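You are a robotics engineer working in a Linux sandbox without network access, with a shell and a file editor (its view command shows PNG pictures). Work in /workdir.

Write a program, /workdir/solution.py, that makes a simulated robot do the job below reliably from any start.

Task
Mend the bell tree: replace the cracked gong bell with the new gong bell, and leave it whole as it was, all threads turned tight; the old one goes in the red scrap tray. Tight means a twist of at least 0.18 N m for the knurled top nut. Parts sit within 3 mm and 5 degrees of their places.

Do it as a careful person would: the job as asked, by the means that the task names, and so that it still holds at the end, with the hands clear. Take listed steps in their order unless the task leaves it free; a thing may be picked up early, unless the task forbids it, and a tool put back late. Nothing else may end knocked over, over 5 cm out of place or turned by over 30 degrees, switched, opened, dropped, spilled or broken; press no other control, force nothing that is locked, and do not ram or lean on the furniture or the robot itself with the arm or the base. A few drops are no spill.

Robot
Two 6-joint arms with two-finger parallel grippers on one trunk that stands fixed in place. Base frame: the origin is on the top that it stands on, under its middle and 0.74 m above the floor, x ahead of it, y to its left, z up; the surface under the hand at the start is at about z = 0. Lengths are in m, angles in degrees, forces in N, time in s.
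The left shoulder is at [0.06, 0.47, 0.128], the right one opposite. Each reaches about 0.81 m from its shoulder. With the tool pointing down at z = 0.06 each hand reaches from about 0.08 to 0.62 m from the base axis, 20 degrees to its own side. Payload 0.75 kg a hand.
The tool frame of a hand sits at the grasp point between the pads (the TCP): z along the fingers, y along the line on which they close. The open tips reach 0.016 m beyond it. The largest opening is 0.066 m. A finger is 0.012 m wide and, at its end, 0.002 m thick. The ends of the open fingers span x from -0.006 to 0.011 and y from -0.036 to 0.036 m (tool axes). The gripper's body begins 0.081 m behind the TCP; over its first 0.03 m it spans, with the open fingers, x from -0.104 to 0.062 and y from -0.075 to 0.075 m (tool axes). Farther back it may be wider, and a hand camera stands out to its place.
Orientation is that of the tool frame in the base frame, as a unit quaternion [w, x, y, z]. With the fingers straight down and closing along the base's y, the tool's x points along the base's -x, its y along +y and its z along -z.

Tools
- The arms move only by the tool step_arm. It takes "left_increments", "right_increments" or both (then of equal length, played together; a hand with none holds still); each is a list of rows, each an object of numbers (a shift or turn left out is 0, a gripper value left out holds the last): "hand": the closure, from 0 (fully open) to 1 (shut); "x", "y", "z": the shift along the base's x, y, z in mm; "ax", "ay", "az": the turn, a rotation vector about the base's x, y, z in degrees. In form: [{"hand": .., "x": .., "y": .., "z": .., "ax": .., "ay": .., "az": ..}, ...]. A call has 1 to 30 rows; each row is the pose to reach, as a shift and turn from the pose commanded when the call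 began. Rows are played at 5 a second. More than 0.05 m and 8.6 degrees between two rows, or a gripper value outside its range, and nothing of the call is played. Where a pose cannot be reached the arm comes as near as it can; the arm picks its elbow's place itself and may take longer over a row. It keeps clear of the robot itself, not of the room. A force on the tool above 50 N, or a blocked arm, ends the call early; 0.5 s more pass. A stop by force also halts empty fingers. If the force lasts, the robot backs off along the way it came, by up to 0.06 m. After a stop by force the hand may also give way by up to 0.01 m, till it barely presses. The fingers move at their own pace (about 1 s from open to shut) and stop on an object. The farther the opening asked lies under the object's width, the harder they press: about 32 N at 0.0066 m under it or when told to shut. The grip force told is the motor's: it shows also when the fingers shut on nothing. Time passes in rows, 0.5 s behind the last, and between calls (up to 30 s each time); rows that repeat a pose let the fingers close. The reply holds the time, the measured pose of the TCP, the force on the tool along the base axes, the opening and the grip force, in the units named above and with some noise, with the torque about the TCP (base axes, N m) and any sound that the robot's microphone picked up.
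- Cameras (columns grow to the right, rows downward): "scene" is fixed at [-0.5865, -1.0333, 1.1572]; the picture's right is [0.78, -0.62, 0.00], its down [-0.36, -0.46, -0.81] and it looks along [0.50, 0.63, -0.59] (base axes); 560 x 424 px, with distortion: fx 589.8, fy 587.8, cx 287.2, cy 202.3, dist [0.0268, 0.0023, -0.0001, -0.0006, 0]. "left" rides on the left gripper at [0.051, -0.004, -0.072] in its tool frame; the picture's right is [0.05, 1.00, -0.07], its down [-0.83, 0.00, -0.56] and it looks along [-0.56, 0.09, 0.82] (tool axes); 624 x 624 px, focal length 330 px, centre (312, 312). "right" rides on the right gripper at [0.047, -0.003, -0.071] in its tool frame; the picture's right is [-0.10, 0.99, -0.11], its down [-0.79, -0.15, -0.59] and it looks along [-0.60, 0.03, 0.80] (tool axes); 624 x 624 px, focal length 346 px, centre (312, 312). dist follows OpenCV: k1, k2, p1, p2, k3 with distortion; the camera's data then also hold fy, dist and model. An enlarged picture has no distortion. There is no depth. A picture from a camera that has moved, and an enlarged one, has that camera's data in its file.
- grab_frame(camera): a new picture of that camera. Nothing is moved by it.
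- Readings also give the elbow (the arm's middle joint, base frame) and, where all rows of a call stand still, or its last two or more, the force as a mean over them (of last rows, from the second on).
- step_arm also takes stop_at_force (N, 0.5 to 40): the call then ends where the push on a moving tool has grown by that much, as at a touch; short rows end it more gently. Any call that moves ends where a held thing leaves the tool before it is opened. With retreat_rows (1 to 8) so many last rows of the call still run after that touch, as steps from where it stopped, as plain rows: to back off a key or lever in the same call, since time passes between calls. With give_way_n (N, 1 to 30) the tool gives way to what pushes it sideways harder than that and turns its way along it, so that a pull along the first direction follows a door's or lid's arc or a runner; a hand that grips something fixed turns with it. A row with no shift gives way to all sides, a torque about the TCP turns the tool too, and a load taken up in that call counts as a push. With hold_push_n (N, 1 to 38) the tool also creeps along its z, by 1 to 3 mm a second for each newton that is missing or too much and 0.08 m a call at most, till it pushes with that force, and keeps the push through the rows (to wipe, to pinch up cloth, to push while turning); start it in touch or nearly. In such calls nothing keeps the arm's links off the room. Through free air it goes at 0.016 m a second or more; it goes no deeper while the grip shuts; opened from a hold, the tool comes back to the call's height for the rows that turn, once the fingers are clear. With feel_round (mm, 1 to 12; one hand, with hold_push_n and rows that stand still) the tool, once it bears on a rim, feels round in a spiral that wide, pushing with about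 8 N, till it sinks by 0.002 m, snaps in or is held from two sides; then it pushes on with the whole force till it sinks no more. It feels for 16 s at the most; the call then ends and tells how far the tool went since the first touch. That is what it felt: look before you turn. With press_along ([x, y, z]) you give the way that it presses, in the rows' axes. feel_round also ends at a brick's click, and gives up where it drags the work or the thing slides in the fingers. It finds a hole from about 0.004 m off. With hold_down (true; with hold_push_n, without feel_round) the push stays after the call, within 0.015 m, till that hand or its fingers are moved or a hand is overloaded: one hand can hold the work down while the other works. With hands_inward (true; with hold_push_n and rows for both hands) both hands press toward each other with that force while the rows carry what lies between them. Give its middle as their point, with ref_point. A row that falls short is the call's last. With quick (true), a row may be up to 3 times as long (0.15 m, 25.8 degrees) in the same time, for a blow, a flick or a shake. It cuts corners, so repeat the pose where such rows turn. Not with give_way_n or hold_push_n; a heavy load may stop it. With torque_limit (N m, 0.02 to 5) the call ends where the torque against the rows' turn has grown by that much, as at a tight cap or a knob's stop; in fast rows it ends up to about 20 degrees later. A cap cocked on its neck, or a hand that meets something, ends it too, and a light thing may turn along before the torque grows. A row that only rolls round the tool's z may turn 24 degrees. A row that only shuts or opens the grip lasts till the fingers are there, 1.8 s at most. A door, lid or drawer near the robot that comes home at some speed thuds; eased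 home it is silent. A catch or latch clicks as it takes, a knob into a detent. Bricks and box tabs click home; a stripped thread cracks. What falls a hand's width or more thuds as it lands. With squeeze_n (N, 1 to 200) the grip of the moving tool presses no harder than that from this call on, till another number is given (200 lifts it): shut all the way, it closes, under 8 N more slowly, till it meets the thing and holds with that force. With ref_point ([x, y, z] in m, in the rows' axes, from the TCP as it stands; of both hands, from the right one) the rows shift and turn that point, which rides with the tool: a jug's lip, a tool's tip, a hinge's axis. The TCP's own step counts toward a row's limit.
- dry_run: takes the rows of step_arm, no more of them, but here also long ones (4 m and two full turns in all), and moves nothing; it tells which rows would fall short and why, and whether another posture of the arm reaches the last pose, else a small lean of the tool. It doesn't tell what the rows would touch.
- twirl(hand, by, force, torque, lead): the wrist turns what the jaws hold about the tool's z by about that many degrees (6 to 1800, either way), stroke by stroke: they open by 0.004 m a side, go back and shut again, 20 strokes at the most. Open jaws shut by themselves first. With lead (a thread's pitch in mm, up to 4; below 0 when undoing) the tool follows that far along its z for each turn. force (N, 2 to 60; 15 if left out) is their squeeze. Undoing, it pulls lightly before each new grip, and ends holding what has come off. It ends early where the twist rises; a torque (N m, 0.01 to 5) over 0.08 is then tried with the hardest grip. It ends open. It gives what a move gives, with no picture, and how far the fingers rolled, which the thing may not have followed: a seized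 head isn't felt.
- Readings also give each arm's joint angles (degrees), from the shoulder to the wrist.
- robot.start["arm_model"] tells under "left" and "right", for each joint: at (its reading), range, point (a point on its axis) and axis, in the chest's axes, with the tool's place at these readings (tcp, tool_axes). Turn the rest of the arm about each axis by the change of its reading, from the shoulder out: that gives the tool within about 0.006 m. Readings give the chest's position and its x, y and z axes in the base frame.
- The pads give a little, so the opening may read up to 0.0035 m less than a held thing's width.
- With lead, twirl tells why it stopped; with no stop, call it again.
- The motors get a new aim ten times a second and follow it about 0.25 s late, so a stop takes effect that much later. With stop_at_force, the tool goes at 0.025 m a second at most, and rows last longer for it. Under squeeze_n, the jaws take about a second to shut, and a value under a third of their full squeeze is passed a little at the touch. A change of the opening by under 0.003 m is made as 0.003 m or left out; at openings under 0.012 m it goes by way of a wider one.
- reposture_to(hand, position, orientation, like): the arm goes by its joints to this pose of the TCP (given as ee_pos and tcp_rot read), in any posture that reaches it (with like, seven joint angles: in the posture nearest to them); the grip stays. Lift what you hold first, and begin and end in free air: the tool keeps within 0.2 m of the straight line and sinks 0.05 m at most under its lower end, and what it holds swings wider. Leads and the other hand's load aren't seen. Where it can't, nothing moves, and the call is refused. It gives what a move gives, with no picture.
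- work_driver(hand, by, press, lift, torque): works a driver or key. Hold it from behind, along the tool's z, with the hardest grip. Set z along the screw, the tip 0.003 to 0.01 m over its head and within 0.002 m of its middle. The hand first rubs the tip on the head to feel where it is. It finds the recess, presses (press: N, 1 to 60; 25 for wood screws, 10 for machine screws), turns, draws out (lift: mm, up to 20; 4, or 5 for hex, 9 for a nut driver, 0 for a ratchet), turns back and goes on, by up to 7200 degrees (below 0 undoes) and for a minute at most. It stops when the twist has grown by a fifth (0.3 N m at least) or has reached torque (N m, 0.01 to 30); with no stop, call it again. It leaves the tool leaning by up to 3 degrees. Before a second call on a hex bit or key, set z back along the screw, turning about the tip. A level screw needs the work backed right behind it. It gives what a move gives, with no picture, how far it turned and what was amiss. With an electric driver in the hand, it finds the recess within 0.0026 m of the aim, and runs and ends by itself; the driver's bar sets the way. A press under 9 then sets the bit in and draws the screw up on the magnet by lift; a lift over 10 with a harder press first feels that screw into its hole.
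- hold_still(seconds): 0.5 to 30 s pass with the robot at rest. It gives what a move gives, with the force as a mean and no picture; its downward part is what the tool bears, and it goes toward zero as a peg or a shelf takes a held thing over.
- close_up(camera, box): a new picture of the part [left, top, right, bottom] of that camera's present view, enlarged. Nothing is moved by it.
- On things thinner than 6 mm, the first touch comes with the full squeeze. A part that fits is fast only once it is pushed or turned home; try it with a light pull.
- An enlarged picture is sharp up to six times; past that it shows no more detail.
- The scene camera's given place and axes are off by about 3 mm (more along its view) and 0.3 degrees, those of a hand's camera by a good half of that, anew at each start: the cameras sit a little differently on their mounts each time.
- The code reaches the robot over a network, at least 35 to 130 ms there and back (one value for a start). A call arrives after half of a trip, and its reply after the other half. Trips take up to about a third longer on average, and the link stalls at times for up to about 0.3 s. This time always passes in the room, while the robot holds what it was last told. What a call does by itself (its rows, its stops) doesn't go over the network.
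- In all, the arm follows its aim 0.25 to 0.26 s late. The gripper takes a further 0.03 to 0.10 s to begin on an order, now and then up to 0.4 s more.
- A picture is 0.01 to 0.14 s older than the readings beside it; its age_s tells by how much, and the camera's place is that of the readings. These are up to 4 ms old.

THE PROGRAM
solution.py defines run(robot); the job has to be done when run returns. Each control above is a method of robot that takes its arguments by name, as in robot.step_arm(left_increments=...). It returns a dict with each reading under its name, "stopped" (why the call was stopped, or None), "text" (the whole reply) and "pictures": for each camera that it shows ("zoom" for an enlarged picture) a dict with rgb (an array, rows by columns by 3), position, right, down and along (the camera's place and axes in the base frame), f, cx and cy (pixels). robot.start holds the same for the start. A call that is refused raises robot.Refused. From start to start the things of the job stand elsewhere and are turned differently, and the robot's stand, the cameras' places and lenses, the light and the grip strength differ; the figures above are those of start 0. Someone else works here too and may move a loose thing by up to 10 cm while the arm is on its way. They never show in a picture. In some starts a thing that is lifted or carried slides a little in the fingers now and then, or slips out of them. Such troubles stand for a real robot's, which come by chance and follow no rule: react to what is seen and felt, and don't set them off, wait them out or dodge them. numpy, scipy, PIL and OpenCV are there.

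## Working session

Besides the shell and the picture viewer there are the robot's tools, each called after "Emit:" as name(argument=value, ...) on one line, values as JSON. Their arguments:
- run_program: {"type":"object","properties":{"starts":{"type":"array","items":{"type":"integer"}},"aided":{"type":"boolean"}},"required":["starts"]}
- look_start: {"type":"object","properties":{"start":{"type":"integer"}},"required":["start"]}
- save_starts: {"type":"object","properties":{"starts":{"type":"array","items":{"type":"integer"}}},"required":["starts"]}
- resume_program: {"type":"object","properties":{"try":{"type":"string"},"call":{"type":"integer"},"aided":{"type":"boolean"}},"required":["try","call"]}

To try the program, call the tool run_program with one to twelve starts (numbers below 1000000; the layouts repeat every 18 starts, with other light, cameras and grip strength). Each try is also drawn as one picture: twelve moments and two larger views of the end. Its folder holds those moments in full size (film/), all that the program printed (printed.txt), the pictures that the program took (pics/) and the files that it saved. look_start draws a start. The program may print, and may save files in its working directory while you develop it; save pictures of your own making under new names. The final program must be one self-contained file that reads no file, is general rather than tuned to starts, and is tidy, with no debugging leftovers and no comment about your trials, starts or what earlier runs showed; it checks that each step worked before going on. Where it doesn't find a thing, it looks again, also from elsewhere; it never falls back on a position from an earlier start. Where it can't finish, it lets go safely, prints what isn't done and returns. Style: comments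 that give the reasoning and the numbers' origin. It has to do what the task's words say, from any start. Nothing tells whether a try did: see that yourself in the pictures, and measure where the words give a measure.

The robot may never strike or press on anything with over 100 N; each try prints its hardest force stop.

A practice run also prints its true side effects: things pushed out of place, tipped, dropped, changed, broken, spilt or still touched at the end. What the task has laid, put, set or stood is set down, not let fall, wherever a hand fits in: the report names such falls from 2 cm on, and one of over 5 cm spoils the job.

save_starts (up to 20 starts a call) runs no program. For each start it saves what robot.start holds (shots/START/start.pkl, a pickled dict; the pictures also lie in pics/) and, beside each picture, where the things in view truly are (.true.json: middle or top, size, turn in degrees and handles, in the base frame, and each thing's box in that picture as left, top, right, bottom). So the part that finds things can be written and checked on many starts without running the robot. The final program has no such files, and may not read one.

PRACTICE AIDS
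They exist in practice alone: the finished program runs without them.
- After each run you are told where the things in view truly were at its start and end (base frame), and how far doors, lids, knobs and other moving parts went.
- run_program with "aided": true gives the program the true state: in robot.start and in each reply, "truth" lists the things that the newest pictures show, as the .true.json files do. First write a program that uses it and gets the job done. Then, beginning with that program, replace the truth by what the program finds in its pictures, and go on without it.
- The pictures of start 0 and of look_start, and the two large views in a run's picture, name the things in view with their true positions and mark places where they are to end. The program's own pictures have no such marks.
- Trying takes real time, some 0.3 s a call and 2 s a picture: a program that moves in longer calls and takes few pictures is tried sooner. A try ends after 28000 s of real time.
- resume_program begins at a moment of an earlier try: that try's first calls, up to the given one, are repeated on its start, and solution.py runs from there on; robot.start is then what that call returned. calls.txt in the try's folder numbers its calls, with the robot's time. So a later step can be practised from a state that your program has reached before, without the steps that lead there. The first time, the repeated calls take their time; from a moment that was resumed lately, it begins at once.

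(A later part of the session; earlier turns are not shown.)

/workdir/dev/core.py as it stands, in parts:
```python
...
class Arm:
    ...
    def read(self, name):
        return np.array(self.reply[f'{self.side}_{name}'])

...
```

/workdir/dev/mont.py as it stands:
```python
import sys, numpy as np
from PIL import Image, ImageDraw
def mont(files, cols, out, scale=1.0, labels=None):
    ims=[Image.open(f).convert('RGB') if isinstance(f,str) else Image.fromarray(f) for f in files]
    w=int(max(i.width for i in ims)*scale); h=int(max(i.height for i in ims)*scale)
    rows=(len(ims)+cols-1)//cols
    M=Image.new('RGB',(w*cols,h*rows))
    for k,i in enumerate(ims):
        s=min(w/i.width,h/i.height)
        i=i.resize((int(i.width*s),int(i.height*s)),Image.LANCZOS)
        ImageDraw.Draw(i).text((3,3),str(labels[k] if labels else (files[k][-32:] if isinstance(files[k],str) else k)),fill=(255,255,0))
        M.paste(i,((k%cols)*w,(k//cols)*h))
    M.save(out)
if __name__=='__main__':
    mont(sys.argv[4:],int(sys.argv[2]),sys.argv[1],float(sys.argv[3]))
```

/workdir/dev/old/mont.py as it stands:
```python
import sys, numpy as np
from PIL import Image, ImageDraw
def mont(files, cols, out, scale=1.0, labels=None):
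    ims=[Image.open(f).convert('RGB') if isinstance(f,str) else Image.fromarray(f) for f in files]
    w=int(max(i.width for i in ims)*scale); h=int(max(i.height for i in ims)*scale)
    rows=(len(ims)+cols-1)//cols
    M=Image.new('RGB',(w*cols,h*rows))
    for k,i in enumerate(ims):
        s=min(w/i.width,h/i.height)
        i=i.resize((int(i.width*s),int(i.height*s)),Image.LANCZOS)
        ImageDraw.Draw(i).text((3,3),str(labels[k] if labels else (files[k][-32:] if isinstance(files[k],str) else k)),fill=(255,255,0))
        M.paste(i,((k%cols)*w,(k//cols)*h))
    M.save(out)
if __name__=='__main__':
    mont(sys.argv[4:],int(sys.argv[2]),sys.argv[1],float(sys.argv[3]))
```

View /tmp/m.png

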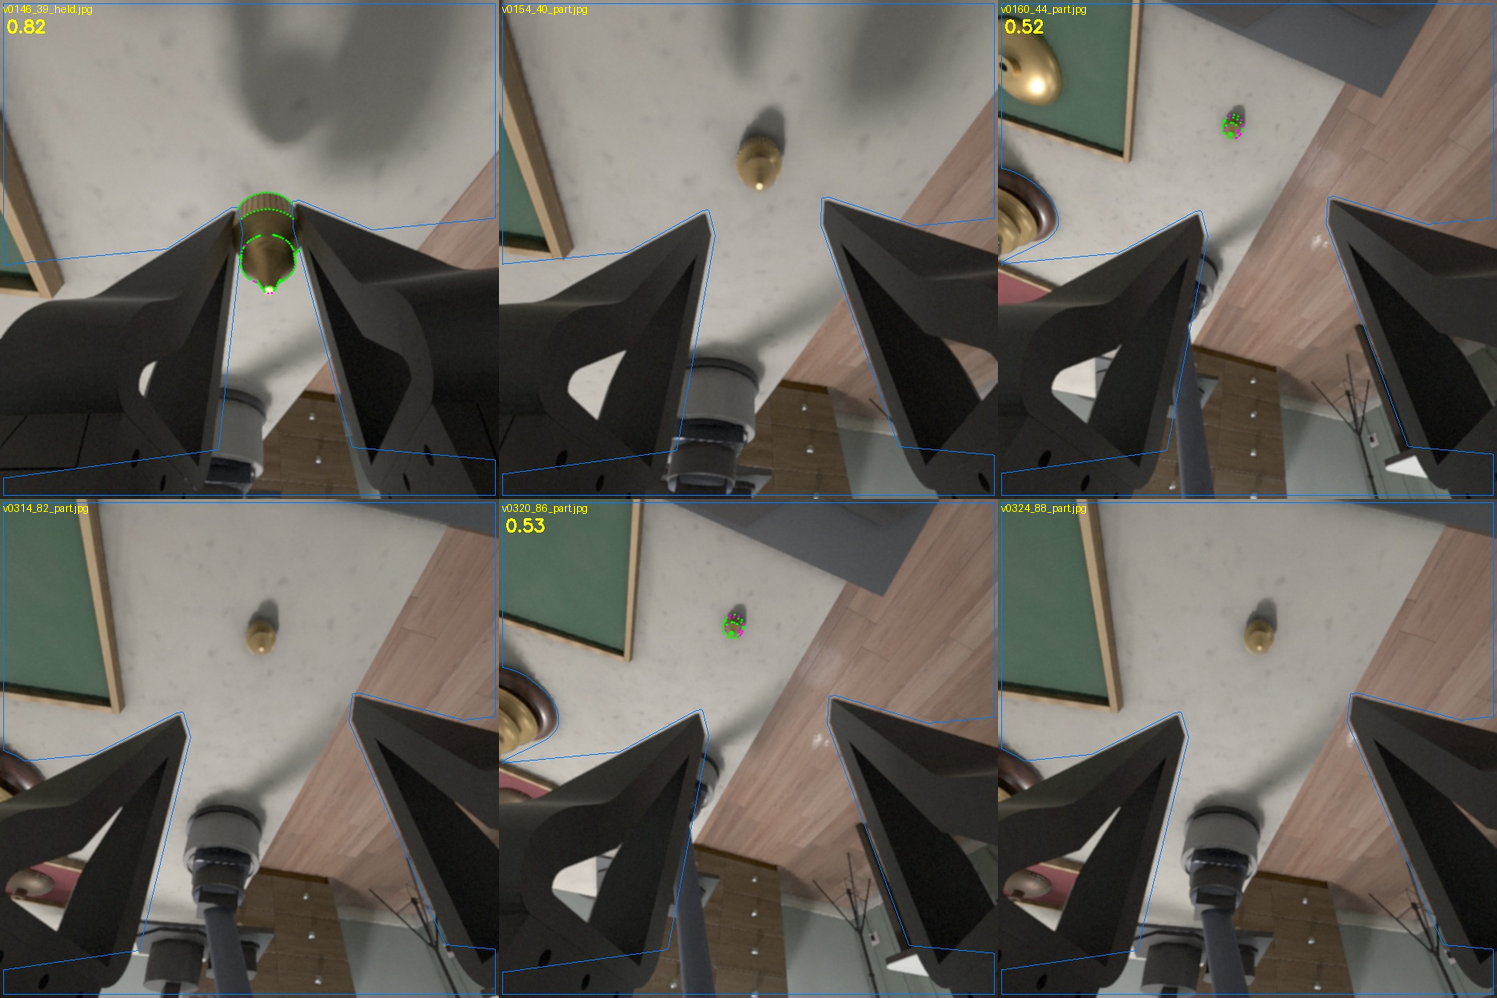

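```bash
cd /workdir && cat runs/052_start139/printed.txt; grep -n "^cal\|^both" runs/052_start139/log.txt | cut -c1-200; n=$(grep -n "MISSED" runs/052_start139/log.txt | head -1 | cut -d: -f1); sed -n "$((n-32)),$((n+30))p" runs/052_start139/log.txt | cut -c1-200; echo ....;  awk '/MISSED/{f++} f>=2' runs/052_start139/log.txt | grep -v "^#" | sed 's/np.True_/T/g; s/np.False_/F/g' | grep -v "^tree\|^top" | cut -c1-170; ls runs/052_start139 | grep "^v0[1-9]" | tr '\n' ' '
```

```text
Looking again: a part left the fingers.
Looking again: the top nut is not where it was.
Looking again: the top nut is not where it was.
Looking again: the top nut is not where it was.
Looking again: the top nut is not where it was.
Looking again: the top nut is not where it was.
Looking again: the top nut is not where it was.
Looking again: a part left the fingers.
Stopped: the top nut could not be brought to its place. Not done: take off the top nut, take off the smallest bell, take off the small bell, scrap the cracked bell, put on the new bell, put on the small bell, put on the smallest bell, fasten the top nut.
12:cal left [0.41 0.44 0.54 0.54 0.55 0.51 0.54 0.52 0.52] [1.61 1.95 0.9  0.22 0.74 0.82 0.75 0.81 1.07] [265.14 -96.49  -2.66] 1.0181 [ 0.    0.02  0.21  2.2  -0.5   1.65]
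25:cal right [0.49 0.48 0.49 0.47 0.5  0.58 0.57 0.58 0.58] [0.37 0.34 0.36 0.53 0.56 0.64 0.69 1.   0.67] [283.13 -96.1   -1.28] 1.0199 [ 0.    0.2   0.1  -2.47 -2.09 -3.  ]
28:both [276.64 -92.19  -2.16] 1.0192 [2.17 2.09 0.72 0.32 0.7  0.88 0.69 0.99 1.2  0.57 0.37 0.48 0.69 0.58 0.44 0.67 1.1  0.74]
#145 step_ r (3, [0, 0, 0, 0, 0])  t 343.5 p [ 270.4 -100.3  207.3] F [0.64, 0.24, -0.02] T [-0.19, 0.08, 0.03] w 24.3 32.8 r 155.0 
width top nut 24.299999999999997 25.78621845429452
#146 step_ r (23, [1.1, 2.3, -5.3, 5.4, -3.8])  t 348.7 p [271.5 -94.9 207.5] F [1.9, 3.5, -0.7] T [-0.1, 0.32, 0.01] w 23.9 32.8 r -6.9 
#147 step_ r (22, [-2.6, -3.5, 0.0, 5.2, -1.9])  t 353.6 p [268.1 -99.4 207.8] F [0.77, 1.2, 5.58] T [0.32, -0.01, -0.08] w 23.9 33.1 r -154.6 
#148 step_ r (7, [1.8, 2.4, 22.7, 3.3, -1.7])  t 355.6 p [268.1 -99.4 207.9] F [-2.42, -3.2, -20.76] T [0.04, -0.04, -0.05] w 23.9 32.9 r -155.0 
pull 0.0716300086388566
#149 step_ r (5, [-2.1, -1.7, -25.6, -3.4, 2.0])  t 357.2 p [268.1 -99.4 207.8] F [1.87, 2.93, 10.42] T [-0.19, 0.15, 0.0] w 23.9 32.9 r -155.0 
#150 step_ r (3, [0.6, 0.4, 11.9, 1.4, -0.8])  t 358.4 p [268.1 -99.5 207.9] F [0.29, 1.04, 0.15] T [0.09, -0.17, -0.03] w 23.9 32.8 r -155.0 
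#151 step_ r (5, [0.0, 0.0, -0.0, -0.0, 0.0])  t 360.1 p [268.3 -99.1 207.8] F [2.03, 3.78, 0.35] T [-0.19, 0.05, 0.03] w 44.8 0.0 r -155.0 
#152 step_ r (3, [0, 0, 0, 0, 0])  t 361.3 p [268.3 -99.1 207.9] F [2.45, 4.49, 0.68] T [-0.2, 0.02, 0.0] w 44.8 0.0 r -155.0 
tree 0.51 1.03 0.9 [275.42 -92.06 190.21] [0.1 0. ]
top top nut 0.51 0.74 height 186.22 185.21 [-0.16 -0.23  0.  ] [ 0.1  -0.05]
#154 step_ r (23, [-0.0, 0.3, -2.2, -5.8, 4.6])  t 367.1 p [268.2 -98.7 209.9] F [-0.2, 0.5, -0.1] T [-0.07, 0.05, -0.01] w 44.8 0.1 r 7.1 
#155 step_ r (22, [-0.1, -0.1, -0.0, -5.3, 3.6])  t 372.1 p [268.6 -99.5 209. ] F [0.13, 0.06, -0.93] T [0.06, 0.06, 0.03] w 44.8 0.0 r 155.1 
#156 step_ r (3, [2.1, -1.5, 0.2, 0.1, 0.1])  t 373.3 p [268.7 -99.5 209. ] F [2.05, 4.39, 1.29] T [-0.05, 0.08, -0.03] w 44.8 0.1 r 155.1 
#157 step_ r (3, [1.8, -1.0, 0.0, 0.0, -0.0])  t 374.4 p [ 272.1 -101.4  209.1] F [1.89, 3.79, 1.08] T [-0.21, 0.02, 0.01] w 44.8 0.0 r 155.1 
#158 step_ r (3, [-3.1, 1.8, -0.0, -0.0, 0.0])  t 375.6 p [ 271.1 -100.7  209. ] F [1.82, 2.38, 0.06] T [-0.15, 0.01, 0.02] w 44.8 0.0 r 155.2 
#159 step_ r (3, [-0.6, 0.3, 0.0, 0.0, -0.0])  t 376.7 p [ 270.  -100.2  209.1] F [2.72, 4.81, 2.01] T [-0.22, 0.02, 0.01] w 44.8 0.1 r 155.1 
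#160 step_ r (5, [1.3, 0.5, -5.1, -0.6, 0.4])  t 378.3 p [ 270.2 -100.3  209.1] F [0.13, 0.21, 1.4] T [-0.15, 0.14, -0.01] w 24.7 32.9 r 155.1 
#161 step_ r (3, [0, 0, 0, 0, 0])  t 379.5 p [ 270.2 -100.3  209.1] F [0.59, -0.13, 1.72] T [-0.17, 0.18, -0.03] w 24.7 33.4 r 155.1 
width top nut 24.7 25.78621845429452
#162 step_ r (23, [1.0, 2.4, -1.2, 5.5, -3.4])  t 384.6 p [271.5 -95.2 209.1] F [3.9, 5.3, 7.3] T [-0.12, 0.19, -0.01] w 24.7 32.3 r -6.6 
#163 step_ r (22, [-2.4, -3.2, 0.0, 5.0, -2.4])  t 389.6 p [268.1 -99.4 209.3] F [0.04, 0.5, 4.48] T [0.22, -0.03, -0.06] w 24.7 33.2 r -154.6 
#164 step_ r (6, [0.7, 2.7, 22.1, 3.2, -1.7])  t 391.3 p [269.2 -97.3 217. ] F [0.48, 1.15, -4.51] T [0.15, -0.17, -0.01] w 24.7 32.8 r -154.6 
pull 7.837265462082299
held 0.75 [ 0.51 -0.1  -0.01] [-1.66 -0.79  0.01] [ 2.71 -0.1  18.59]
pulled 7.861990855313472
#166 step_ r (3, [0.9, 1.9, -6.0, -1.3, 0.6])  t 392.8 p [269.6 -96.8 220.2] F [-3.04, -5.73, -5.0] T [0.24, -0.06, 0.0] w 24.7 33.2 r -154.7 
held 0.74 [-0.04 -0.04 -0.04] [ 0.12  0.07 -0.  ] [ 2.67 -0.14 18.54]
#168 step_ r (9, [-41.9, -72.3, 2.5, 0.7, -0.4])  t 395.4 p [ 229.7 -167.5  223.2] F [4.57, 6.73, 2.18] T [-0.19, 0.15, 0.01] w 24.7 32.9 r -155.0 
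#169 step_ r (12, [0.4, 5.1, -1.1, -1.0, 5.0])  t 397.6 p [ 228.2 -165.9  223.2] F [0.4, -0.3, 0.7] T [-0.04, 0.1, -0.05] w 0.0 18.0 r -115.3 stopped in row 7 (right hand): the held thing left the too
      > heard: thud | stopped in row 7 (right hand): the held thing left the tool; the commanded pose is now the measured one
MISSED a part left the fingers
#170 step_ r (6, [1.0, 1.0, 6.2, -2.5, 1.3])  t 399.4 p [ 228.5 -165.4  229.1] F [-3.24, -5.88, -3.64] T [0.22, -0.11, 0.0] w 0.0 17.7 r -112.4 
#171 step_ r (23, [-2.8, -4.3, 2.0, -4.5, 1.6])  t 404.6 p [ 227.7 -167.3  228.8] F [4.1, 6.93, 2.5] T [-0.13, 0.17, 0.02] w 49.4 0.1 r 3.0 
#172 step_ r (6, [-11.3, -25.3, 20.2, 4.3, -2.7])  t 406.3 p [ 214.8 -192.7  249.5] F [3.34, 5.44, 3.42] T [-0.04, 0.16, 0.01] w 49.4 0.1 r 2.8 
tree 0.53 1.07 0.97 [274.82 -92.13 190.53] [ 0.01 -0.  ]
top top nut 0.53 0.06 height 183.08 186.22 [-0.06 -0.09  0.  ] [ 0.01 -0.01]
#174 step_ r (7, [-54.6, -28.4, 35.8, -4.2, 2.4])  t 410.5 p [ 162.3 -222.2  284. ] F [0.4, 0.68, -3.74] T [0.18, -0.13, -0.02] w 49.4 0.1 r 3.1 
found [(0.31, np.True_), (0.31, np.False_), (0.23, np.True_), (0.3, np.False_), (0.28, np.True_), (0.34, np.False_)]
part top nut None
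#176 step_ r (6, [53.8, -25.9, -5.6, -0.5, 0.4])  t 413.4 p [ 212.2 -249.3  283. ] F [-2.73, -3.37, -2.95] T [-0.13, 0.18, 0.04] w 49.4 0.0 r 2.9 
found [(0.12, np.True_), (0.36, np.False_), (0.37, np.True_), (0.39, np.False_)]
part top nut None
#178 step_ r (4, [-17.0, -2.7, -0.7, -0.6, -0.1])  t 415.6 p [ 199.1 -248.9  283.2] F [3.64, 5.19, 3.3] T [0.09, 0.0, 0.0] w 49.4 0.2 r 3.1 
found [(0.5, np.True_), (0.34, np.False_), (0.39, np.True_), (0.33, np.False_), (0.29, np.True_), (0.37, np.False_)]
part top nut None
#180 step_ r (6, [49.5, -30.6, -0.4, 0.6, 0.0])  t 418.4 p [ 245.9 -282.3  282.6] F [-3.33, -2.9, -3.93] T [-0.03, -0.02, -0.01] w 49.4 0.1 r 2.7 
found [(0.39, np.True_), (0.38, np.False_), (0.33, np.True_), (0.36, np.False_), (0.42, np.True_), (0.61, np.False_)]
part top nut (0.61, array([ 232.99, -381.31,   -1.64]), array([-0.96, -0.04, -0.27]))
#182 step_ r (13, [-194.2, 20.4, -0.4, -0.3, -0.2])  t 422.6 p [  52.8 -263.3  281.9] F [0.07, -3.29, -4.44] T [0.07, -0.04, 0.03] w 49.4 0.1 r 3.6 
found [(0.33, np.True_), (0.57, np.False_), (0.27, np.True_), (0.32, np.False_)]
part top nut None
#184 step_ r (7, [60.4, -6.3, 0.4, -0.0, 0.3])  t 425.3 p [ 111.7 -268.8  281.5] F [-1.05, -3.2, -3.44] T [-0.04, 0.05, 0.01] w 49.4 0.0 r 2.8 
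found [(0.08, np.True_), (0.62, np.False_), (0.3, np.True_), (0.27, np.False_)]
part top nut None
#186 step_ r (14, [142.5, -173.2, 20.7, -0.3, -0.4])  t 429.4 p [ 254.1 -439.8  302.9] F [-4.5, -0.3, -4.8] T [0.06, -0.09, 0.0] w 49.4 0.0 r 2.5 
#187 step_ l (19, [8.0, -371.8, -20.3, -0.0, 0.7])  t 434.0 p [270.1  81.2 277.3] F [-4.81, 9.14, -6.61] T [-0.13, -0.17, 0.03] w 66.1 0.0 r 1.8 
found [(0.0, np.True_), (0.0, np.False_), (0.17, np.True_), (0.27, np.False_)]
part top nut None
#189 step_ l (6, [-54.1, -16.8, 10.4, -1.6, -1.3])  t 436.4 p [216.1  62.4 281.5] F [3.9, -9.52, 4.46] T [0.01, 0.08, -0.04] w 66.1 0.2 r 1.5 
found [(0.17, np.True_), (0.09, np.False_)]
part top nut None
....
MISSED the top nut is not where it was
found [(0.55, T), (0.55, F), (0.26, T), (0.35, F), (0.53, T), (0.63, F)]
part top nut (0.63, array([ 231.55, -385.44,    4.23]), array([-0.99, -0.01, -0.17]))
found [(0.37, T), (0.57, F), (0.35, T), (0.32, F), (0.38, T), (0.62, F)]
part top nut (0.62, array([ 231.72, -385.5 ,    4.15]), array([-0.99, -0.02, -0.14]))
approach [(0, 155, 1.0, 0.01)]
found [(0.44, T), (0.67, F), (0.29, T), (0.23, F), (0.43, T), (0.68, F), (0.17, T), (0.25, F), (0.19, T), (0.31, F), (0.13, T), (0.25, F), (0.15, T), (0.25, F)]
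part top nut (0.68, array([ 231.87, -380.45,   -1.57]), array([-0.97, -0.04, -0.24]))
found [(0.35, T), (0.39, F), (0.2, T), (0.19, F), (0.22, T), (0.3, F), (0.19, T), (0.22, F)]
part top nut None
MISSED the top nut is not where it was
found [(0.5, T), (0.56, F), (0.33, T), (0.34, F), (0.52, T), (0.63, F)]
part top nut (0.63, array([ 231.91, -385.44,    4.27]), array([-0.98, -0.  , -0.19]))
found [(0.4, T), (0.64, F), (0.26, T), (0.29, F), (0.44, T), (0.64, F)]
part top nut (0.64, array([ 231.99, -384.27,   -1.91]), array([-0.99, -0.03, -0.12]))
approach [(0, 155, 1.0, 0.01)]
found [(0.39, T), (0.43, F), (0.27, T), (0.23, F), (0.22, T), (0.34, F), (0.17, T), (0.25, F), (0.23, T), (0.31, F)]
part top nut None
MISSED the top nut is not where it was
found [(0.48, T), (0.57, F), (0.36, T), (0.34, F), (0.4, T), (0.63, F)]
part top nut (0.63, array([ 231.65, -385.3 ,    4.25]), array([-0.98, -0.01, -0.17]))
found [(0.41, T), (0.64, F), (0.23, T), (0.3, F), (0.37, T), (0.64, F)]
part top nut (0.64, array([ 232.07, -384.89,   -1.91]), array([-0.99, -0.01, -0.12]))
approach [(0, 154, 1.0, 0.01)]
found [(0.41, T), (0.46, F), (0.25, T), (0.24, F), (0.24, T), (0.32, F), (0.18, T), (0.24, F), (0.21, T), (0.31, F)]
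part top nut (0.46, array([ 233.81, -384.83,   -1.88]), array([-0.99,  0.12, -0.02]))
found [(0.4, T), (0.39, F), (0.19, T), (0.23, F), (0.22, T), (0.31, F), (0.12, T), (0.26, F)]
part top nut None
MISSED the top nut is not where it was
found [(0.45, T), (0.57, F), (0.26, T), (0.38, F), (0.39, T), (0.63, F)]
part top nut (0.63, array([ 231.74, -385.16,    4.24]), array([-0.99, -0.02, -0.17]))
found [(0.4, T), (0.61, F), (0.31, T), (0.29, F), (0.38, T), (0.62, F)]
part top nut (0.62, array([ 231.28, -385.76,    4.17]), array([-0.99, -0.01, -0.14]))
approach [(0, 154, 1.0, 0.01)]
found [(0.41, T), (0.42, F), (0.27, T), (0.22, F), (0.22, T), (0.34, F), (0.14, T), (0.25, F), (0.18, T), (0.32, F)]
part top nut None
MISSED the top nut is not where it was
found [(0.53, T), (0.57, F), (0.27, T), (0.33, F), (0.5, T), (0.57, F)]
part top nut (0.57, array([ 232.3 , -385.93,   -1.88]), array([-0.99,  0.02, -0.13]))
found [(0.4, T), (0.62, F), (0.35, T), (0.3, F), (0.39, T), (0.62, F)]
part top nut (0.62, array([ 231.81, -385.92,    4.12]), array([-0.99, -0.  , -0.13]))
approach [(0, 154, 1.0, 0.01)]
found [(0.43, T), (0.43, F), (0.29, T), (0.23, F), (0.24, T), (0.34, F), (0.13, T), (0.25, F)]
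part top nut None
MISSED the top nut is not where it was
found [(0.52, T), (0.56, F), (0.35, T), (0.36, F), (0.5, T), (0.61, F)]
part top nut (0.61, array([ 231.79, -385.14,    4.23]), array([-0.99, -0.02, -0.16]))
found [(0.36, T), (0.61, F), (0.29, T), (0.29, F), (0.38, T), (0.64, F)]
part top nut (0.64, array([ 231.6 , -385.88,    4.16]), array([-0.99, -0.02, -0.14]))
approach [(0, 155, 1.0, 0.01)]
found [(0.43, T), (0.46, F), (0.28, T), (0.23, F), (0.14, T), (0.22, F), (0.41, T), (0.68, F), (0.21, T), (0.31, F), (0.22, T), (0.32, F)]
part top nut (0.68, array([ 233.46, -380.39,    4.43]), array([-0.96, -0.04, -0.26]))
found [(0.38, T), (0.65, F), (0.21, T), (0.2, F), (0.21, T), (0.35, F), (0.15, T), (0.2, F)]
part top nut (0.65, array([ 233.97, -380.26,    4.89]), array([-0.96, -0.04, -0.27]))
width top nut 24.7 25.78621845429452
held 0.76 [-1.92 -0.22  2.93] [-0.05  0.07 -0.18] [ 7.89 -0.22 12.25]
spot [   2.   -276.     -2.16] 65.35000160932542
      > stopped in row 11 (right hand): the held thing left the tool; the commanded pose is now the measured one
MISSED a part left the fingers
v0108_31_tree.jpg v0108_32_top.jpg v0123_33_tree.jpg v0123_34_top.jpg v0137_35_tree.jpg v0137_36_top.jpg v0153_37_tree.jpg v0153_38_top.jpg v0165_39_held.jpg v0167_40_held.jpg v0173_41_spot.jpg v0173_42_tree.jpg v0173_43_top.jpg v0175_44_part.jpg v0177_45_part.jpg v0179_46_part.jpg v0181_47_part.jpg v0183_48_part.jpg v0185_49_part.jpg v0188_50_part.jpg v0190_51_part.jpg v0193_52_part.jpg v0195_53_part.jpg v0197_54_part.jpg v0200_55_part.jpg v0202_56_part.jpg v0207_57_spot.jpg v0207_58_tree.jpg v0207_59_top.jpg v0209_60_part.jpg v0211_61_part.jpg v0214_62_part.jpg v0216_63_part.jpg v0221_64_spot.jpg v0221_65_tree.jpg v0221_66_top.jpg v0223_67_part.jpg v0225_68_part.jpg v0228_69_part.jpg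 v0233_70_spot.jpg v0233_71_tree.jpg v0233_72_top.jpg v0235_73_part.jpg v0237_74_part.jpg v0240_75_part.jpg v0242_76_part.jpg v0247_77_spot.jpg v0247_78_tree.jpg v0247_79_top.jpg v0249_80_part.jpg v0251_81_part.jpg v0254_82_part.jpg v0259_83_spot.jpg v0259_84_tree.jpg v0259_85_top.jpg v0261_86_part.jpg v0263_87_part.jpg v0266_88_part.jpg v0271_89_spot.jpg v0271_90_tree.jpg v0271_91_top.jpg v0273_92_part.jpg v0275_93_part.jpg v0278_94_part.jpg v0280_95_part.jpg v0287_96_held.jpg 
```

```bash
cd /workdir && tail -22 runs/052_start139/log.txt | cut -c1-240; cd runs/052_start139; python3 ../../dev/mont.py /tmp/m.png 3 0.8 v0167_40_held.jpg v0179_46_part.jpg v0209_60_part.jpg v0214_62_part.jpg v0216_63_part.jpg v0287_96_held.jpg
```

```text
#277 step_ r (16, [-1.5, 15.1, -58.5, 2.3, -2.6])  t 663.7 p [ 222.7 -384.9  165.5] F [-0.02, -0.33, 3.25] T [-0.12, 0.16, -0.01] w 66.1 0.2 r -152.2 
found [(0.43, np.True_), (0.46, np.False_), (0.28, np.True_), (0.23, np.False_), (0.14, np.True_), (0.22, np.False_), (0.41, np.True_), (0.68, np.False_), (0.21, np.True_), (0.31, np.False_), (0.22, np.True_), (0.32, np.False_)]
part top nut (0.68, array([ 233.46, -380.39,    4.43]), array([-0.96, -0.04, -0.26]))
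#279 step_ r (7, [2.2, 5.7, -58.6, -0.3, 0.8])  t 667.7 p [ 224.6 -379.3  107.2] F [0.66, -0.37, 3.17] T [-0.1, 0.18, 0.01] w 66.1 0.1 r -150.4 
found [(0.38, np.True_), (0.65, np.False_), (0.21, np.True_), (0.2, np.False_), (0.21, np.True_), (0.35, np.False_), (0.15, np.True_), (0.2, np.False_)]
part top nut (0.65, array([ 233.97, -380.26,    4.89]), array([-0.96, -0.04, -0.27]))
#281 step_ r (5, [-0.2, -1.6, -59.0, -0.2, 0.2])  t 670.8 p [ 224.9 -379.6   48.6] F [0.4, 0.5, 3.5] T [-0.13, 0.12, 0.02] w 44.8 0.1 r -152.1 
#282 step_ r (6, [-0.1, -0.6, -15.9, -0.1, -0.0])  t 672.6 p [ 224.3 -380.2   32.3] F [0.57, 0.8, 3.11] T [-0.12, 0.07, 0.03] w 44.8 0.1 r -152.3 
#283 step_ r (3, [3.5, 1.8, 2.6, 0.3, -0.8])  t 673.8 p [ 224.7 -380.5   32.3] F [0.57, 0.33, -0.64] T [-0.07, 0.29, -0.01] w 44.8 0.1 r -152.5 
#284 step_ r (5, [-0.7, -0.2, -0.0, -0.2, 0.1])  t 675.3 p [ 224.5 -380.1   32.3] F [-1.46, -1.03, 0.1] T [0.14, -0.1, -0.02] w 24.7 33.2 r -152.1 
#285 step_ r (3, [0, 0, 0, 0, 0])  t 676.5 p [ 224.5 -380.1   32.3] F [-1.98, -1.71, 0.13] T [0.12, -0.11, -0.05] w 24.7 32.9 r -152.1 
width top nut 24.7 25.78621845429452
#286 step_ r (8, [1.5, 1.6, 43.3, 0.6, -0.6])  t 678.6 p [ 224.1 -378.8   72.9] F [1.01, 0.28, -5.75] T [0.15, -0.14, -0.02] w 24.7 32.9 r -151.5 
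held 0.76 [-1.92 -0.22  2.93] [-0.05  0.07 -0.18] [ 7.89 -0.22 12.25]
spot [   2.   -276.     -2.16] 65.35000160932542
#288 step_ r (13, [-126.5, 53.1, 84.8, -2.2, 2.5])  t 682.1 p [ 101.  -329.3  158.3] F [-0.6, -3.6, -2.9] T [-0.24, 0.09, 0.03] w 24.7 33.1 r -67.8 
#289 step_ r (12, [-101.7, 41.2, -99.9, -3.3, -0.6])  t 684.8 p [   1.  -284.3   63.6] F [0.7, -0.5, 2.6] T [-0.16, -0.03, -0.01] w 0.0 24.1 r 2.4 stopped in row 11 (right hand): the held thing left the tool; the commanded pose is now the m
      > stopped in row 11 (right hand): the held thing left the tool; the commanded pose is now the measured one
MISSED a part left the fingers
#290 step_ r (15, [-1.4, 0.8, 166.9, -0.9, 0.0])  t 688.4 p [  -0.7 -283.4  228.6] F [0.67, -3.21, -3.51] T [0.24, 0.01, -0.01] w 0.0 24.2 r 5.3 
#291 step_ r (4, [2.3, -6.2, -2.9, -0.4, -0.1])  t 689.8 p [   0.8 -286.3  227.8] F [-1.35, 4.6, 2.33] T [-0.04, 0.05, 0.0] w 49.4 0.1 r 3.5 
#292 step_ r (19, [253.2, -150.3, 76.5, 0.8, -0.2])  t 694.1 p [ 252.4 -437.9  301.8] F [-2.5, -0.9, -4.5] T [0.1, -0.06, 0.03] w 49.4 0.0 r 2.3 
```

View /tmp/m.png

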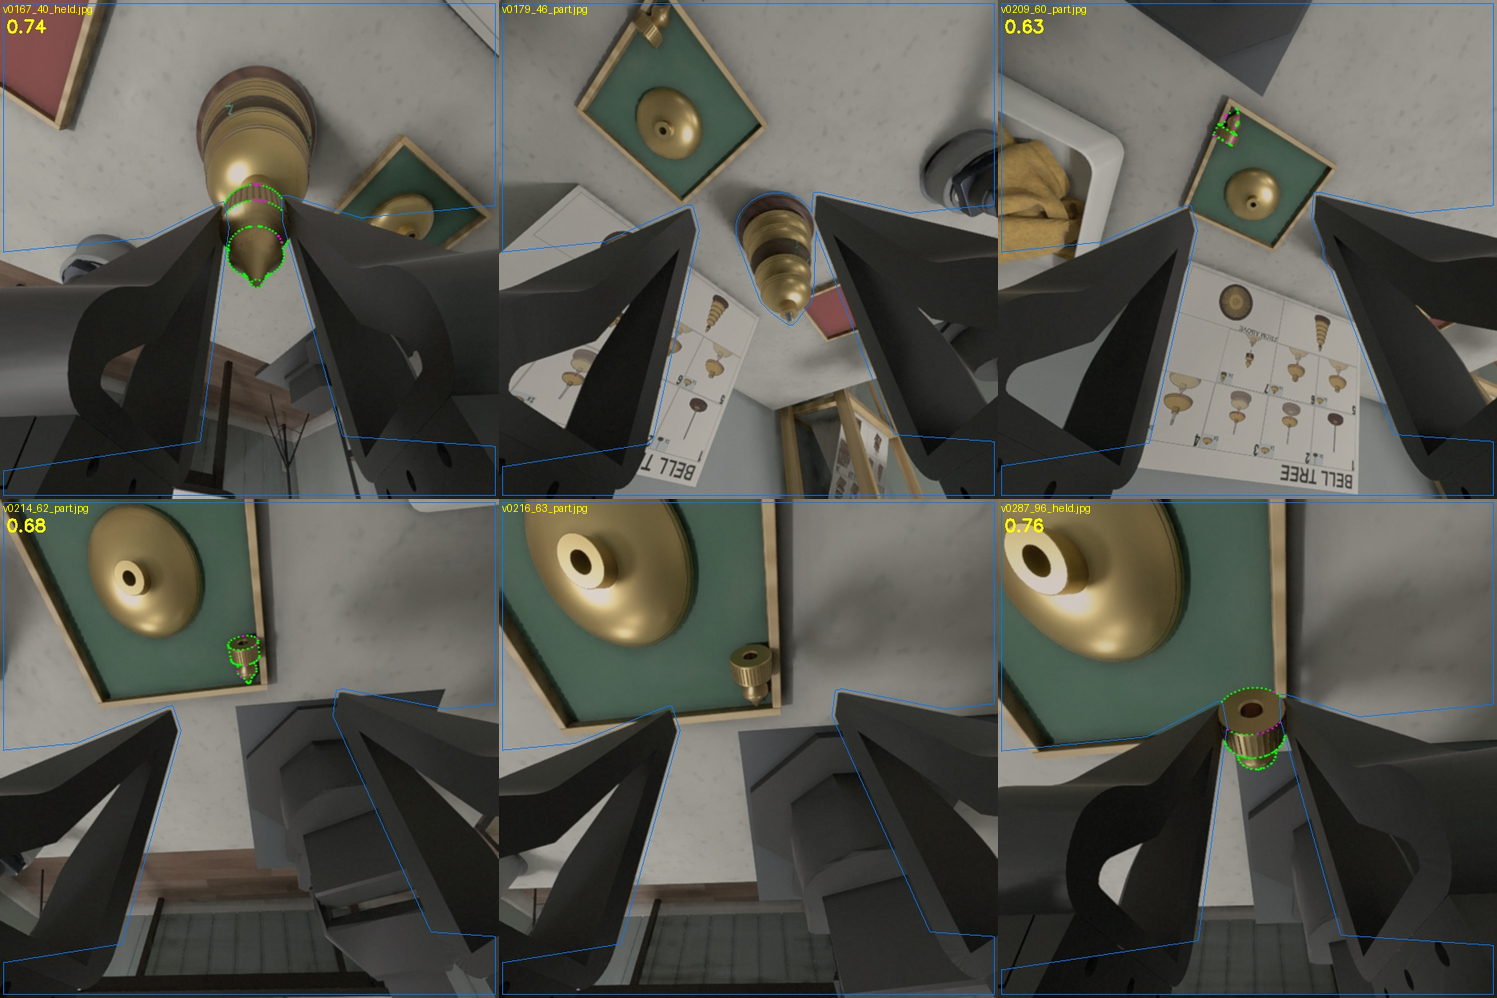

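```bash
cd /workdir && cat dev/tr.py && cat > dev/p13.py <<'EOF'
import re,glob,numpy as np
np.set_printoptions(precision=2,suppress=True,linewidth=200)
def arr(s): return np.array(s.split(),float)
for f in sorted(glob.glob('/workdir/runs/0[2-5]*/log.txt')):
    L=open(f).read().split('\n'); step=''
    for i,l in enumerate(L):
        if l.startswith('==='): step=' '.join(l.split()[6:])
        m=re.match(r'held ([\d.]+) \[(.*?)\] \[(.*?)\] \[(.*?)\]',l)
        if m:
            d,a=arr(m[2]),arr(m[3])
            if float(m[1])>0.42 and (abs(d[2])>1.5 or abs(d[0])>2.5): print(f[14:-8],step,'slide',m[1],d,a,m[4])
        if 'left the tool' in l and l.startswith('#'):
            print(f[14:-8],step,'LEFT',re.search(r'\(\d+, \[.*?\]\)',l)[0],re.search(r'p \[.*?\]',l)[0],re.search(r'row \d+',l)[0],'thud' in L[i+1])
EOF
python3 dev/p13.py | cut -c1-170
```

```text
import sys,pickle,numpy as np
sys.path.insert(0,'/workdir/dev'); import core
np.set_printoptions(precision=1,suppress=True,linewidth=220)
def load(run):
    f=open(f'/workdir/runs/{run}/views.pkl','rb'); out=[]
    while True:
        try: out.append(pickle.load(f))
        except EOFError: return out
if __name__=='__main__':
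    for n,tag,d,b,ex,T in load(sys.argv[1]):
        print(n,tag,*[(k,np.array(t['centre'])*1000,t.get('yaw'),t.get('tilt')) for k,t in T.items() if any(w in k for w in sys.argv[2:])])
020_start1  LEFT (10, [-46.6, -69.3, 2.6]) p [ 253.7 -170.3  222.5] row 8 False
024_start2  LEFT (23, [0.1, 0.5, -2.1]) p [260.4  -5.7 186.1] row 21 False
024_start2  LEFT (23, [-0.4, 0.9, -6.5]) p [240.3   0.9 184.3] row 21 False
024_start2  LEFT (22, [-0.0, 0.1, -0.0]) p [250.8  14.5 190.8] row 17 False
024_start2  LEFT (23, [-0.4, 1.1, -3.3]) p [227.3   7.8 188.1] row 20 False
024_start2  LEFT (23, [0.1, 0.0, -3.3]) p [210.8  10.6 186.3] row 19 False
024_start3  LEFT (22, [-0.2, 0.2, -0.0]) p [330.8 101.4 189.3] row 9 False
024_start6  LEFT (7, [-0.5, 2.4, 43.4]) p [  -1.5 -284.5   63. ] row 7 False
025_start22  slide 0.78 [ 0.93  0.06 -1.73] [-0.88  0.1   0.39] 16.13  0.06 37.37
025_start22  slide 0.81 [-0.89  0.15 -2.05] [ 0.55 -0.21 -0.  ]  2.25  0.15 17.85
025_start23  slide 0.8 [ 1.01  0.21 -2.54] [ 0.53 -0.07 -0.  ]  5.43  0.21 17.82
025_start3  slide 0.65 [-0.53 -0.41  1.56] [-1.22  0.8   0.02]  3.96 -0.54 41.52
025_start3  slide 0.67 [-0.12 -0.59  2.15] [-0.88  0.71  0.01]  2.25 -0.59 42.47
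025_start3  slide 0.6 [ 0.47  0.48 -1.58] [ 1.46 -0.93  0.  ]  2.72 -0.11 40.89
025_start6  slide 0.72 [ 0.19 -0.02  4.49] [-0.06  0.06 -0.  ]  3.6   0.09 43.59
026_start20  slide 0.7 [-1.58  0.26  3.3 ] [ 0.29 -0.23  0.  ] -0.4   0.26 22.55
026_start30  slide 0.61 [-0.05 -0.36 -1.6 ] [0.91 0.19 0.01]  4.29 -0.36 37.6 
026_start35  slide 0.88 [-0.24 -0.07  2.47] [ 0.66  0.36 -0.01]  0.37 -0.21 20.91
027_start3 put_on small bell slide 0.65 [-0.12 -0.58  2.36] [-0.83  0.64  0.01]  3.23 -0.58 42.86
027_start3 put_on smallest bell slide 0.71 [-0.5  -0.65  2.57] [-0.56  0.75  0.01]  4.21 -0.65 41.93
027_start33 put_on new bell LEFT (8, [3.0, 1.8, 45.8, 0.7, -1.3]) p [ 296.  -299.2   78.4] row 7 False
027_start33 fasten top nut LEFT (6, [-0.0, 0.9, 4.3, 0.6, -1.8]) p [ 235.5 -104.9  174.7] row 6 False
027_start33 fasten top nut LEFT (5, [1.2, -0.2, 2.7, 0.4, -1.5]) p [ 277.6 -120.9  175.1] row 5 False
027_start33 fasten top nut LEFT (5, [2.5, -0.8, 3.3, 0.6, -1.8]) p [ 274.6 -122.   174.5] row 5 False
027_start36 take_off top nut slide 0.87 [ 0.03 -0.15  3.42] [-3.37 -0.26  0.1 ] -1.1  -0.31 21.79
027_start36 scrap cracked bell slide 0.72 [1.54 0.03 3.19] [-0.78 -0.05  0.33] 16.01  0.05 41.8 
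027_start36 fasten top nut slide 0.75 [0.13 0.03 3.07] [0.35 0.26 0.  ]  2.46 -0.21 21.69
027_start36 fasten top nut LEFT (6, [-9.6, 2.7, -1.4, 0.0, -0.4]) p [231.5 -70.3 184.2] row 1 False
027_start36 fasten top nut LEFT (6, [2.4, -0.3, 3.8, 0.6, -0.3]) p [274.6 -85.1 180.5] row 6 False
027_start36 fasten top nut LEFT (5, [3.0, -0.2, 5.2, 0.7, -0.7]) p [274.4 -86.9 182.8] row 5 False
027_start36 fasten top nut LEFT (5, [4.3, -1.3, 3.3, 0.7, -0.7]) p [267.8 -82.6 183.1] row 5 False
029_start36 fasten top nut slide 0.76 [0.05 0.08 1.78] [ 0.04 -0.16 -0.  ]  3.51 -0.19 21.82
040_start36  slide 0.69 [ 1.08 -0.53 -1.58] [0.67 0.67 0.5 ] -2.64 -0.53 18.43
040_start36 fasten top nut slide 0.73 [-1.91 -0.32  3.85] [-0.47  0.64 -1.68]  7.63 -0.32 12.1 
040_start36 fasten top nut slide 0.62 [-4.13 -0.47  7.16] [ 1.79  0.49 -4.11]  4.17 -0.47 21.56
041_start107 fasten top nut slide 0.86 [-1.36 -0.66  1.68] [0.3  0.44 0.  ]  1.68 -0.66 20.45
041_start109 scrap cracked bell slide 0.64 [-2.62 -0.37  1.3 ] [ 4.84  0.68 -2.68] 15.98 -0.43 40.15
041_start109 put_on new bell slide 0.76 [ 1.86  0.17 -1.63] [-1.5   0.03 -0.01]  4.08  0.36 38.04
041_start110 put_on small bell slide 0.72 [-0.25 -0.25  1.63] [-0.48  0.63  0.03]  6.27 -0.25 42.19
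041_start111 put_on smallest bell LEFT (8, [-0.0, -1.9, 44.0, -0.6, 0.4]) p [  4.7 229.   70.3] row 6 False
041_start111 put_on smallest bell slide 0.69 [-0.39 -0.34  1.54] [-0.79  0.15  0.01]  3.42 -0.34 41.73
041_start112 scrap cracked bell slide 0.68 [1.1  0.07 1.86] [-0.45 -0.27  0.2 ] 16.58  0.01 38.97
041_start112 put_on new bell slide 0.82 [ 1.94  0.16 -1.94] [-1.29 -0.07 -0.01]  3.79 -0.05 37.54
041_start112 put_on smallest bell LEFT (8, [-2.3, 3.2, 46.2, 0.8, 0.3]) p [  -5.5 -201.5   80.4] row 6 False
041_start114 take_off smallest bell slide 0.79 [ 0.08 -0.06  2.52] [-0.32  0.01  0.  ]  3.88 -0.01 40.8 
041_start114 put_on smallest bell slide 0.81 [-0.24 -0.01  3.84] [ 0.42  0.14 -0.  ]  3.86 -0.02 42.77
041_start117 put_on small bell slide 0.77 [-1.11  0.29  1.54] [ 0.17 -1.13  0.01]  2.08  0.29 40.3 
045_start119 scrap cracked bell slide 0.69 [ 0.98 -0.02  6.19] [ 1.4  -0.07 -0.21]  7.87  0.09 44.4 
045_start119 put_on new bell slide 0.74 [ 0.42 -0.02  4.81] [ 0.01  0.   -0.  ]  6.92 -0.15 44.25
051_start36  slide 0.68 [ 1.76 -0.34 -2.05] [0.02 0.35 0.01] -4.36 -0.34 38.69
051_start36 put_on small bell slide 0.76 [ 0.67 -0.35 -2.11] [0.41 0.15 0.15] -5.31 -0.35 38.01
051_start36 put_on smallest bell slide 0.73 [2.9  0.37 5.29] [-0.19 -1.09  0.12] 20.63 -0.   41.64
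052_start130 put_on new bell slide 0.79 [ 1.99 -0.11 -1.75] [-1.85  0.24 -0.02]  3.94  0.11 38.04
052_start131 put_on new bell slide 0.79 [ 2.39  0.23 -2.06] [-2.06  0.08 -0.03]  4.69 -0.19 36.9 
052_start131 put_on small bell slide 0.71 [-0.43  0.39  2.03] [ 0.   -0.96  0.01]  2.61  0.39 40.7 
052_start134 take_off smallest bell slide 0.82 [ 0.78  0.12 -2.59] [-0.24  0.14  0.01]  5.42  0.12 39.54
052_start134 put_on smallest bell slide 0.81 [ 0.66 -0.38 -1.69] [ 0.57  0.83 -0.03]  5.12  0.11 39.4 
052_start135 put_on small bell slide 0.75 [-1.13  0.4   1.63] [ 0.2  -1.09  0.01]  3.05  0.4  40.66
052_start135 put_on smallest bell slide 0.75 [-0.49  0.39  1.74] [-0.02 -0.83  0.01]  3.03  0.39 40.29
052_start137 scrap cracked bell slide 0.8 [0.43 0.08 3.03] [-0.1   0.17  0.02]  8.54  0.08 41.21
052_start137 scrap cracked bell slide 0.68 [ 0.48 -0.02  2.61] [ 1.01  0.01 -0.17]  9.02  0.06 43.82
052_start137 put_on new bell LEFT (8, [2.9, 2.2, 46.2, 0.7, -1.2]) p [ 276.9 -223.6   80.8] row 8 False
052_start137 fasten top nut slide 0.83 [ 0.12 -0.03  2.71] [-0.15 -0.05 -0.  ]  4.03 -0.03 21.09
052_start139 take_off top nut LEFT (12, [0.4, 5.1, -1.1, -1.0, 5.0]) p [ 228.2 -165.9  223.2] row 7 True
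052_start139 take_off top nut slide 0.76 [-1.92 -0.22  2.93] [-0.05  0.07 -0.18]  7.89 -0.22 12.25
052_start139 take_off top nut LEFT (12, [-101.7, 41.2, -99.9, -3.3, -0.6]) p [   1.  -284.3   63.6] row 11 False
052_start140 take_off top nut slide 0.85 [-0.56 -0.07  2.76] [ 1.69  0.25 -0.03]  1.3  -0.13 20.8 
052_start140 take_off small bell slide 0.69 [-0.35  0.25  6.54] [-0.07 -0.51  0.  ]  4.06  0.13 43.68
052_start140 put_on new bell slide 0.77 [0.01 0.12 4.79] [ 0.47 -0.09  0.  ]  3.67 -0.06 43.91
```

```bash
cd /workdir && cat > dev/p14.py <<'EOF'
import re,glob,numpy as np
np.set_printoptions(precision=2,suppress=True,linewidth=200)
for f in sorted(glob.glob('/workdir/runs/030*/log.txt')+glob.glob('/workdir/runs/041*/log.txt')+glob.glob('/workdir/runs/052*/log.txt')+glob.glob('/workdir/runs/026*/log.txt')):
    t=open(f).read()
    cl={s:np.median(np.array(m.split(),float)) for s,m in re.findall(r'cal (\w+) \[(.*?)\]',t)}
    nut=[float(x) for x in re.findall(r'part top nut \(([\d.]+)',t)]
    bell=[float(x) for x in re.findall(r'part \w+ bell \(([\d.]+)',t)]
    held=[float(x) for x in re.findall(r'\nheld ([\d.]+)',t)]
    top=[float(x) for x in re.findall(r'\ntop [a-z ]+ [\d.]+ ([\d.]+) height',t) if float(x)>0.25]
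    tree=[float(x) for x in re.findall(r'\ntree [\d.]+ ([\d.]+) ',t)]
    print(f[14:-8],np.array(list(cl.values())),'nut',np.array(nut[:4]),'bell',np.sort(bell)[:3],'held',np.sort(held)[:2],'top',np.sort(top)[:2],'tree',np.sort(tree)[:1])
EOF
python3 dev/p14.py
```

```text
026_start20 [] nut [0.56 0.64 0.63] bell [0.7  0.71 0.71] held [0.65 0.65] top [0.62 0.62] tree [0.39]
026_start25 [] nut [0.59 0.58 0.59] bell [0.64 0.64 0.65] held [0.66 0.66] top [0.52 0.54] tree [0.43]
026_start26 [] nut [0.68 0.69 0.67] bell [0.6  0.69 0.69] held [0.7  0.73] top [0.62 0.65] tree [0.35]
026_start27 [] nut [0.58 0.6  0.62] bell [0.55 0.58 0.6 ] held [0.68 0.69] top [0.49 0.49] tree [0.31]
026_start28 [] nut [0.64 0.59 0.67] bell [0.7  0.71 0.72] held [0.66 0.7 ] top [0.56 0.6 ] tree [0.59]
026_start30 [] nut [0.51 0.52 0.55] bell [0.56 0.58 0.62] held [0.61 0.67] top [0.44 0.53] tree [0.46]
026_start31 [] nut [0.66 0.62 0.62] bell [0.62 0.66 0.69] held [0.72 0.72] top [0.54 0.55] tree [0.23]
026_start32 [] nut [0.63 0.6  0.61] bell [0.63 0.66 0.67] held [0.73 0.73] top [0.62 0.64] tree [0.59]
026_start33 [] nut [] bell [] held [] top [] tree []
026_start34 [] nut [0.53 0.52 0.52] bell [0.62 0.64 0.66] held [0.62 0.7 ] top [0.58 0.59] tree [0.61]
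026_start35 [] nut [0.7  0.66 0.65] bell [0.72 0.72 0.73] held [0.67 0.68] top [0.63 0.65] tree [0.61]
026_start36 [] nut [] bell [] held [] top [] tree []
041_start106 [0.48 0.48] nut [0.63 0.62 0.62] bell [0.65 0.65 0.68] held [0.68 0.69] top [0.6  0.61] tree [0.86]
041_start107 [0.5  0.45] nut [0.62 0.58 0.59] bell [0.66 0.66 0.66] held [0.66 0.72] top [0.59 0.62] tree [1.02]
041_start108 [0.61 0.44] nut [0.57 0.57 0.55] bell [0.63 0.66 0.67] held [0.66 0.68] top [0.6  0.61] tree [0.86]
041_start109 [0.44 0.57] nut [0.61 0.64 0.62] bell [0.53 0.66 0.67] held [0.64 0.66] top [0.6  0.61] tree [0.86]
041_start110 [0.57 0.5 ] nut [0.69 0.65 0.73] bell [0.64 0.66 0.66] held [0.64 0.65] top [0.55 0.6 ] tree [0.93]
041_start111 [0.51 0.57] nut [0.64 0.62 0.62] bell [0.63 0.65 0.7 ] held [0.6  0.62] top [0.57 0.59] tree [0.79]
041_start112 [0.52 0.43] nut [0.58 0.61 0.55] bell [0.63 0.64 0.65] held [0.68 0.68] top [0.59 0.59] tree [0.86]
041_start113 [0.56 0.51] nut [0.64 0.63 0.59] bell [0.69 0.69 0.69] held [0.71 0.72] top [0.63 0.64] tree [0.95]
041_start114 [0.56 0.43] nut [0.58 0.54 0.55] bell [0.58 0.6  0.61] held [0.69 0.73] top [0.56 0.57] tree [0.87]
041_start115 [0.49 0.4 ] nut [0.57 0.53 0.54] bell [0.57 0.58 0.6 ] held [0.69 0.69] top [0.53 0.55] tree [0.84]
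041_start116 [0.57 0.51] nut [0.63 0.61 0.63] bell [0.55 0.58 0.63] held [0.69 0.71] top [0.57 0.58] tree [0.89]
041_start117 [0.59 0.5 ] nut [0.67 0.61 0.63] bell [0.64 0.65 0.68] held [0.72 0.73] top [0.66 0.66] tree [0.92]
052_start130 [0.51 0.44] nut [0.56 0.59 0.53] bell [0.57 0.58 0.6 ] held [0.66 0.66] top [0.51 0.52] tree [0.84]
052_start131 [0.51 0.47] nut [0.65 0.57 0.61] bell [0.57 0.6  0.63] held [0.66 0.66] top [0.6  0.61] tree [0.95]
052_start132 [0.53 0.52] nut [0.6  0.6  0.62] bell [0.63 0.64 0.67] held [0.69 0.69] top [0.57 0.6 ] tree [0.79]
052_start133 [0.44 0.41] nut [0.6  0.56 0.56] bell [0.51 0.56 0.58] held [0.64 0.65] top [0.53 0.55] tree [0.96]
052_start134 [0.55 0.45] nut [0.59 0.57 0.6 ] bell [0.57 0.58 0.68] held [0.68 0.7 ] top [0.59 0.61] tree [0.89]
052_start135 [0.57 0.5 ] nut [0.62 0.59 0.59] bell [0.6  0.66 0.67] held [0.69 0.7 ] top [0.59 0.6 ] tree [0.89]
052_start136 [0.58 0.57] nut [0.55 0.55 0.58] bell [0.59 0.61 0.67] held [0.65 0.69] top [0.59 0.6 ] tree [0.81]
052_start137 [0.51 0.56] nut [0.62 0.62 0.64] bell [0.61 0.65 0.67] held [0.68 0.73] top [0.59 0.6 ] tree [0.8]
052_start138 [0.51 0.39] nut [0.52 0.48 0.53 0.5 ] bell [0.58 0.6  0.6 ] held [0.6  0.65] top [0.57 0.61] tree [0.92]
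052_start139 [0.52 0.5 ] nut [0.61 0.57 0.59 0.58] bell [0.58 0.65] held [0.74 0.75] top [0.65 0.69] tree [1.02]
052_start140 [0.51 0.54] nut [0.61 0.57 0.61] bell [0.56 0.58 0.66] held [0.69 0.74] top [0.56 0.58] tree [0.94]
052_start155 [0.5  0.59] nut [0.67 0.65 0.68] bell [0.57 0.67 0.69] held [0.64 0.73] top [0.62 0.62] tree [0.82]
```

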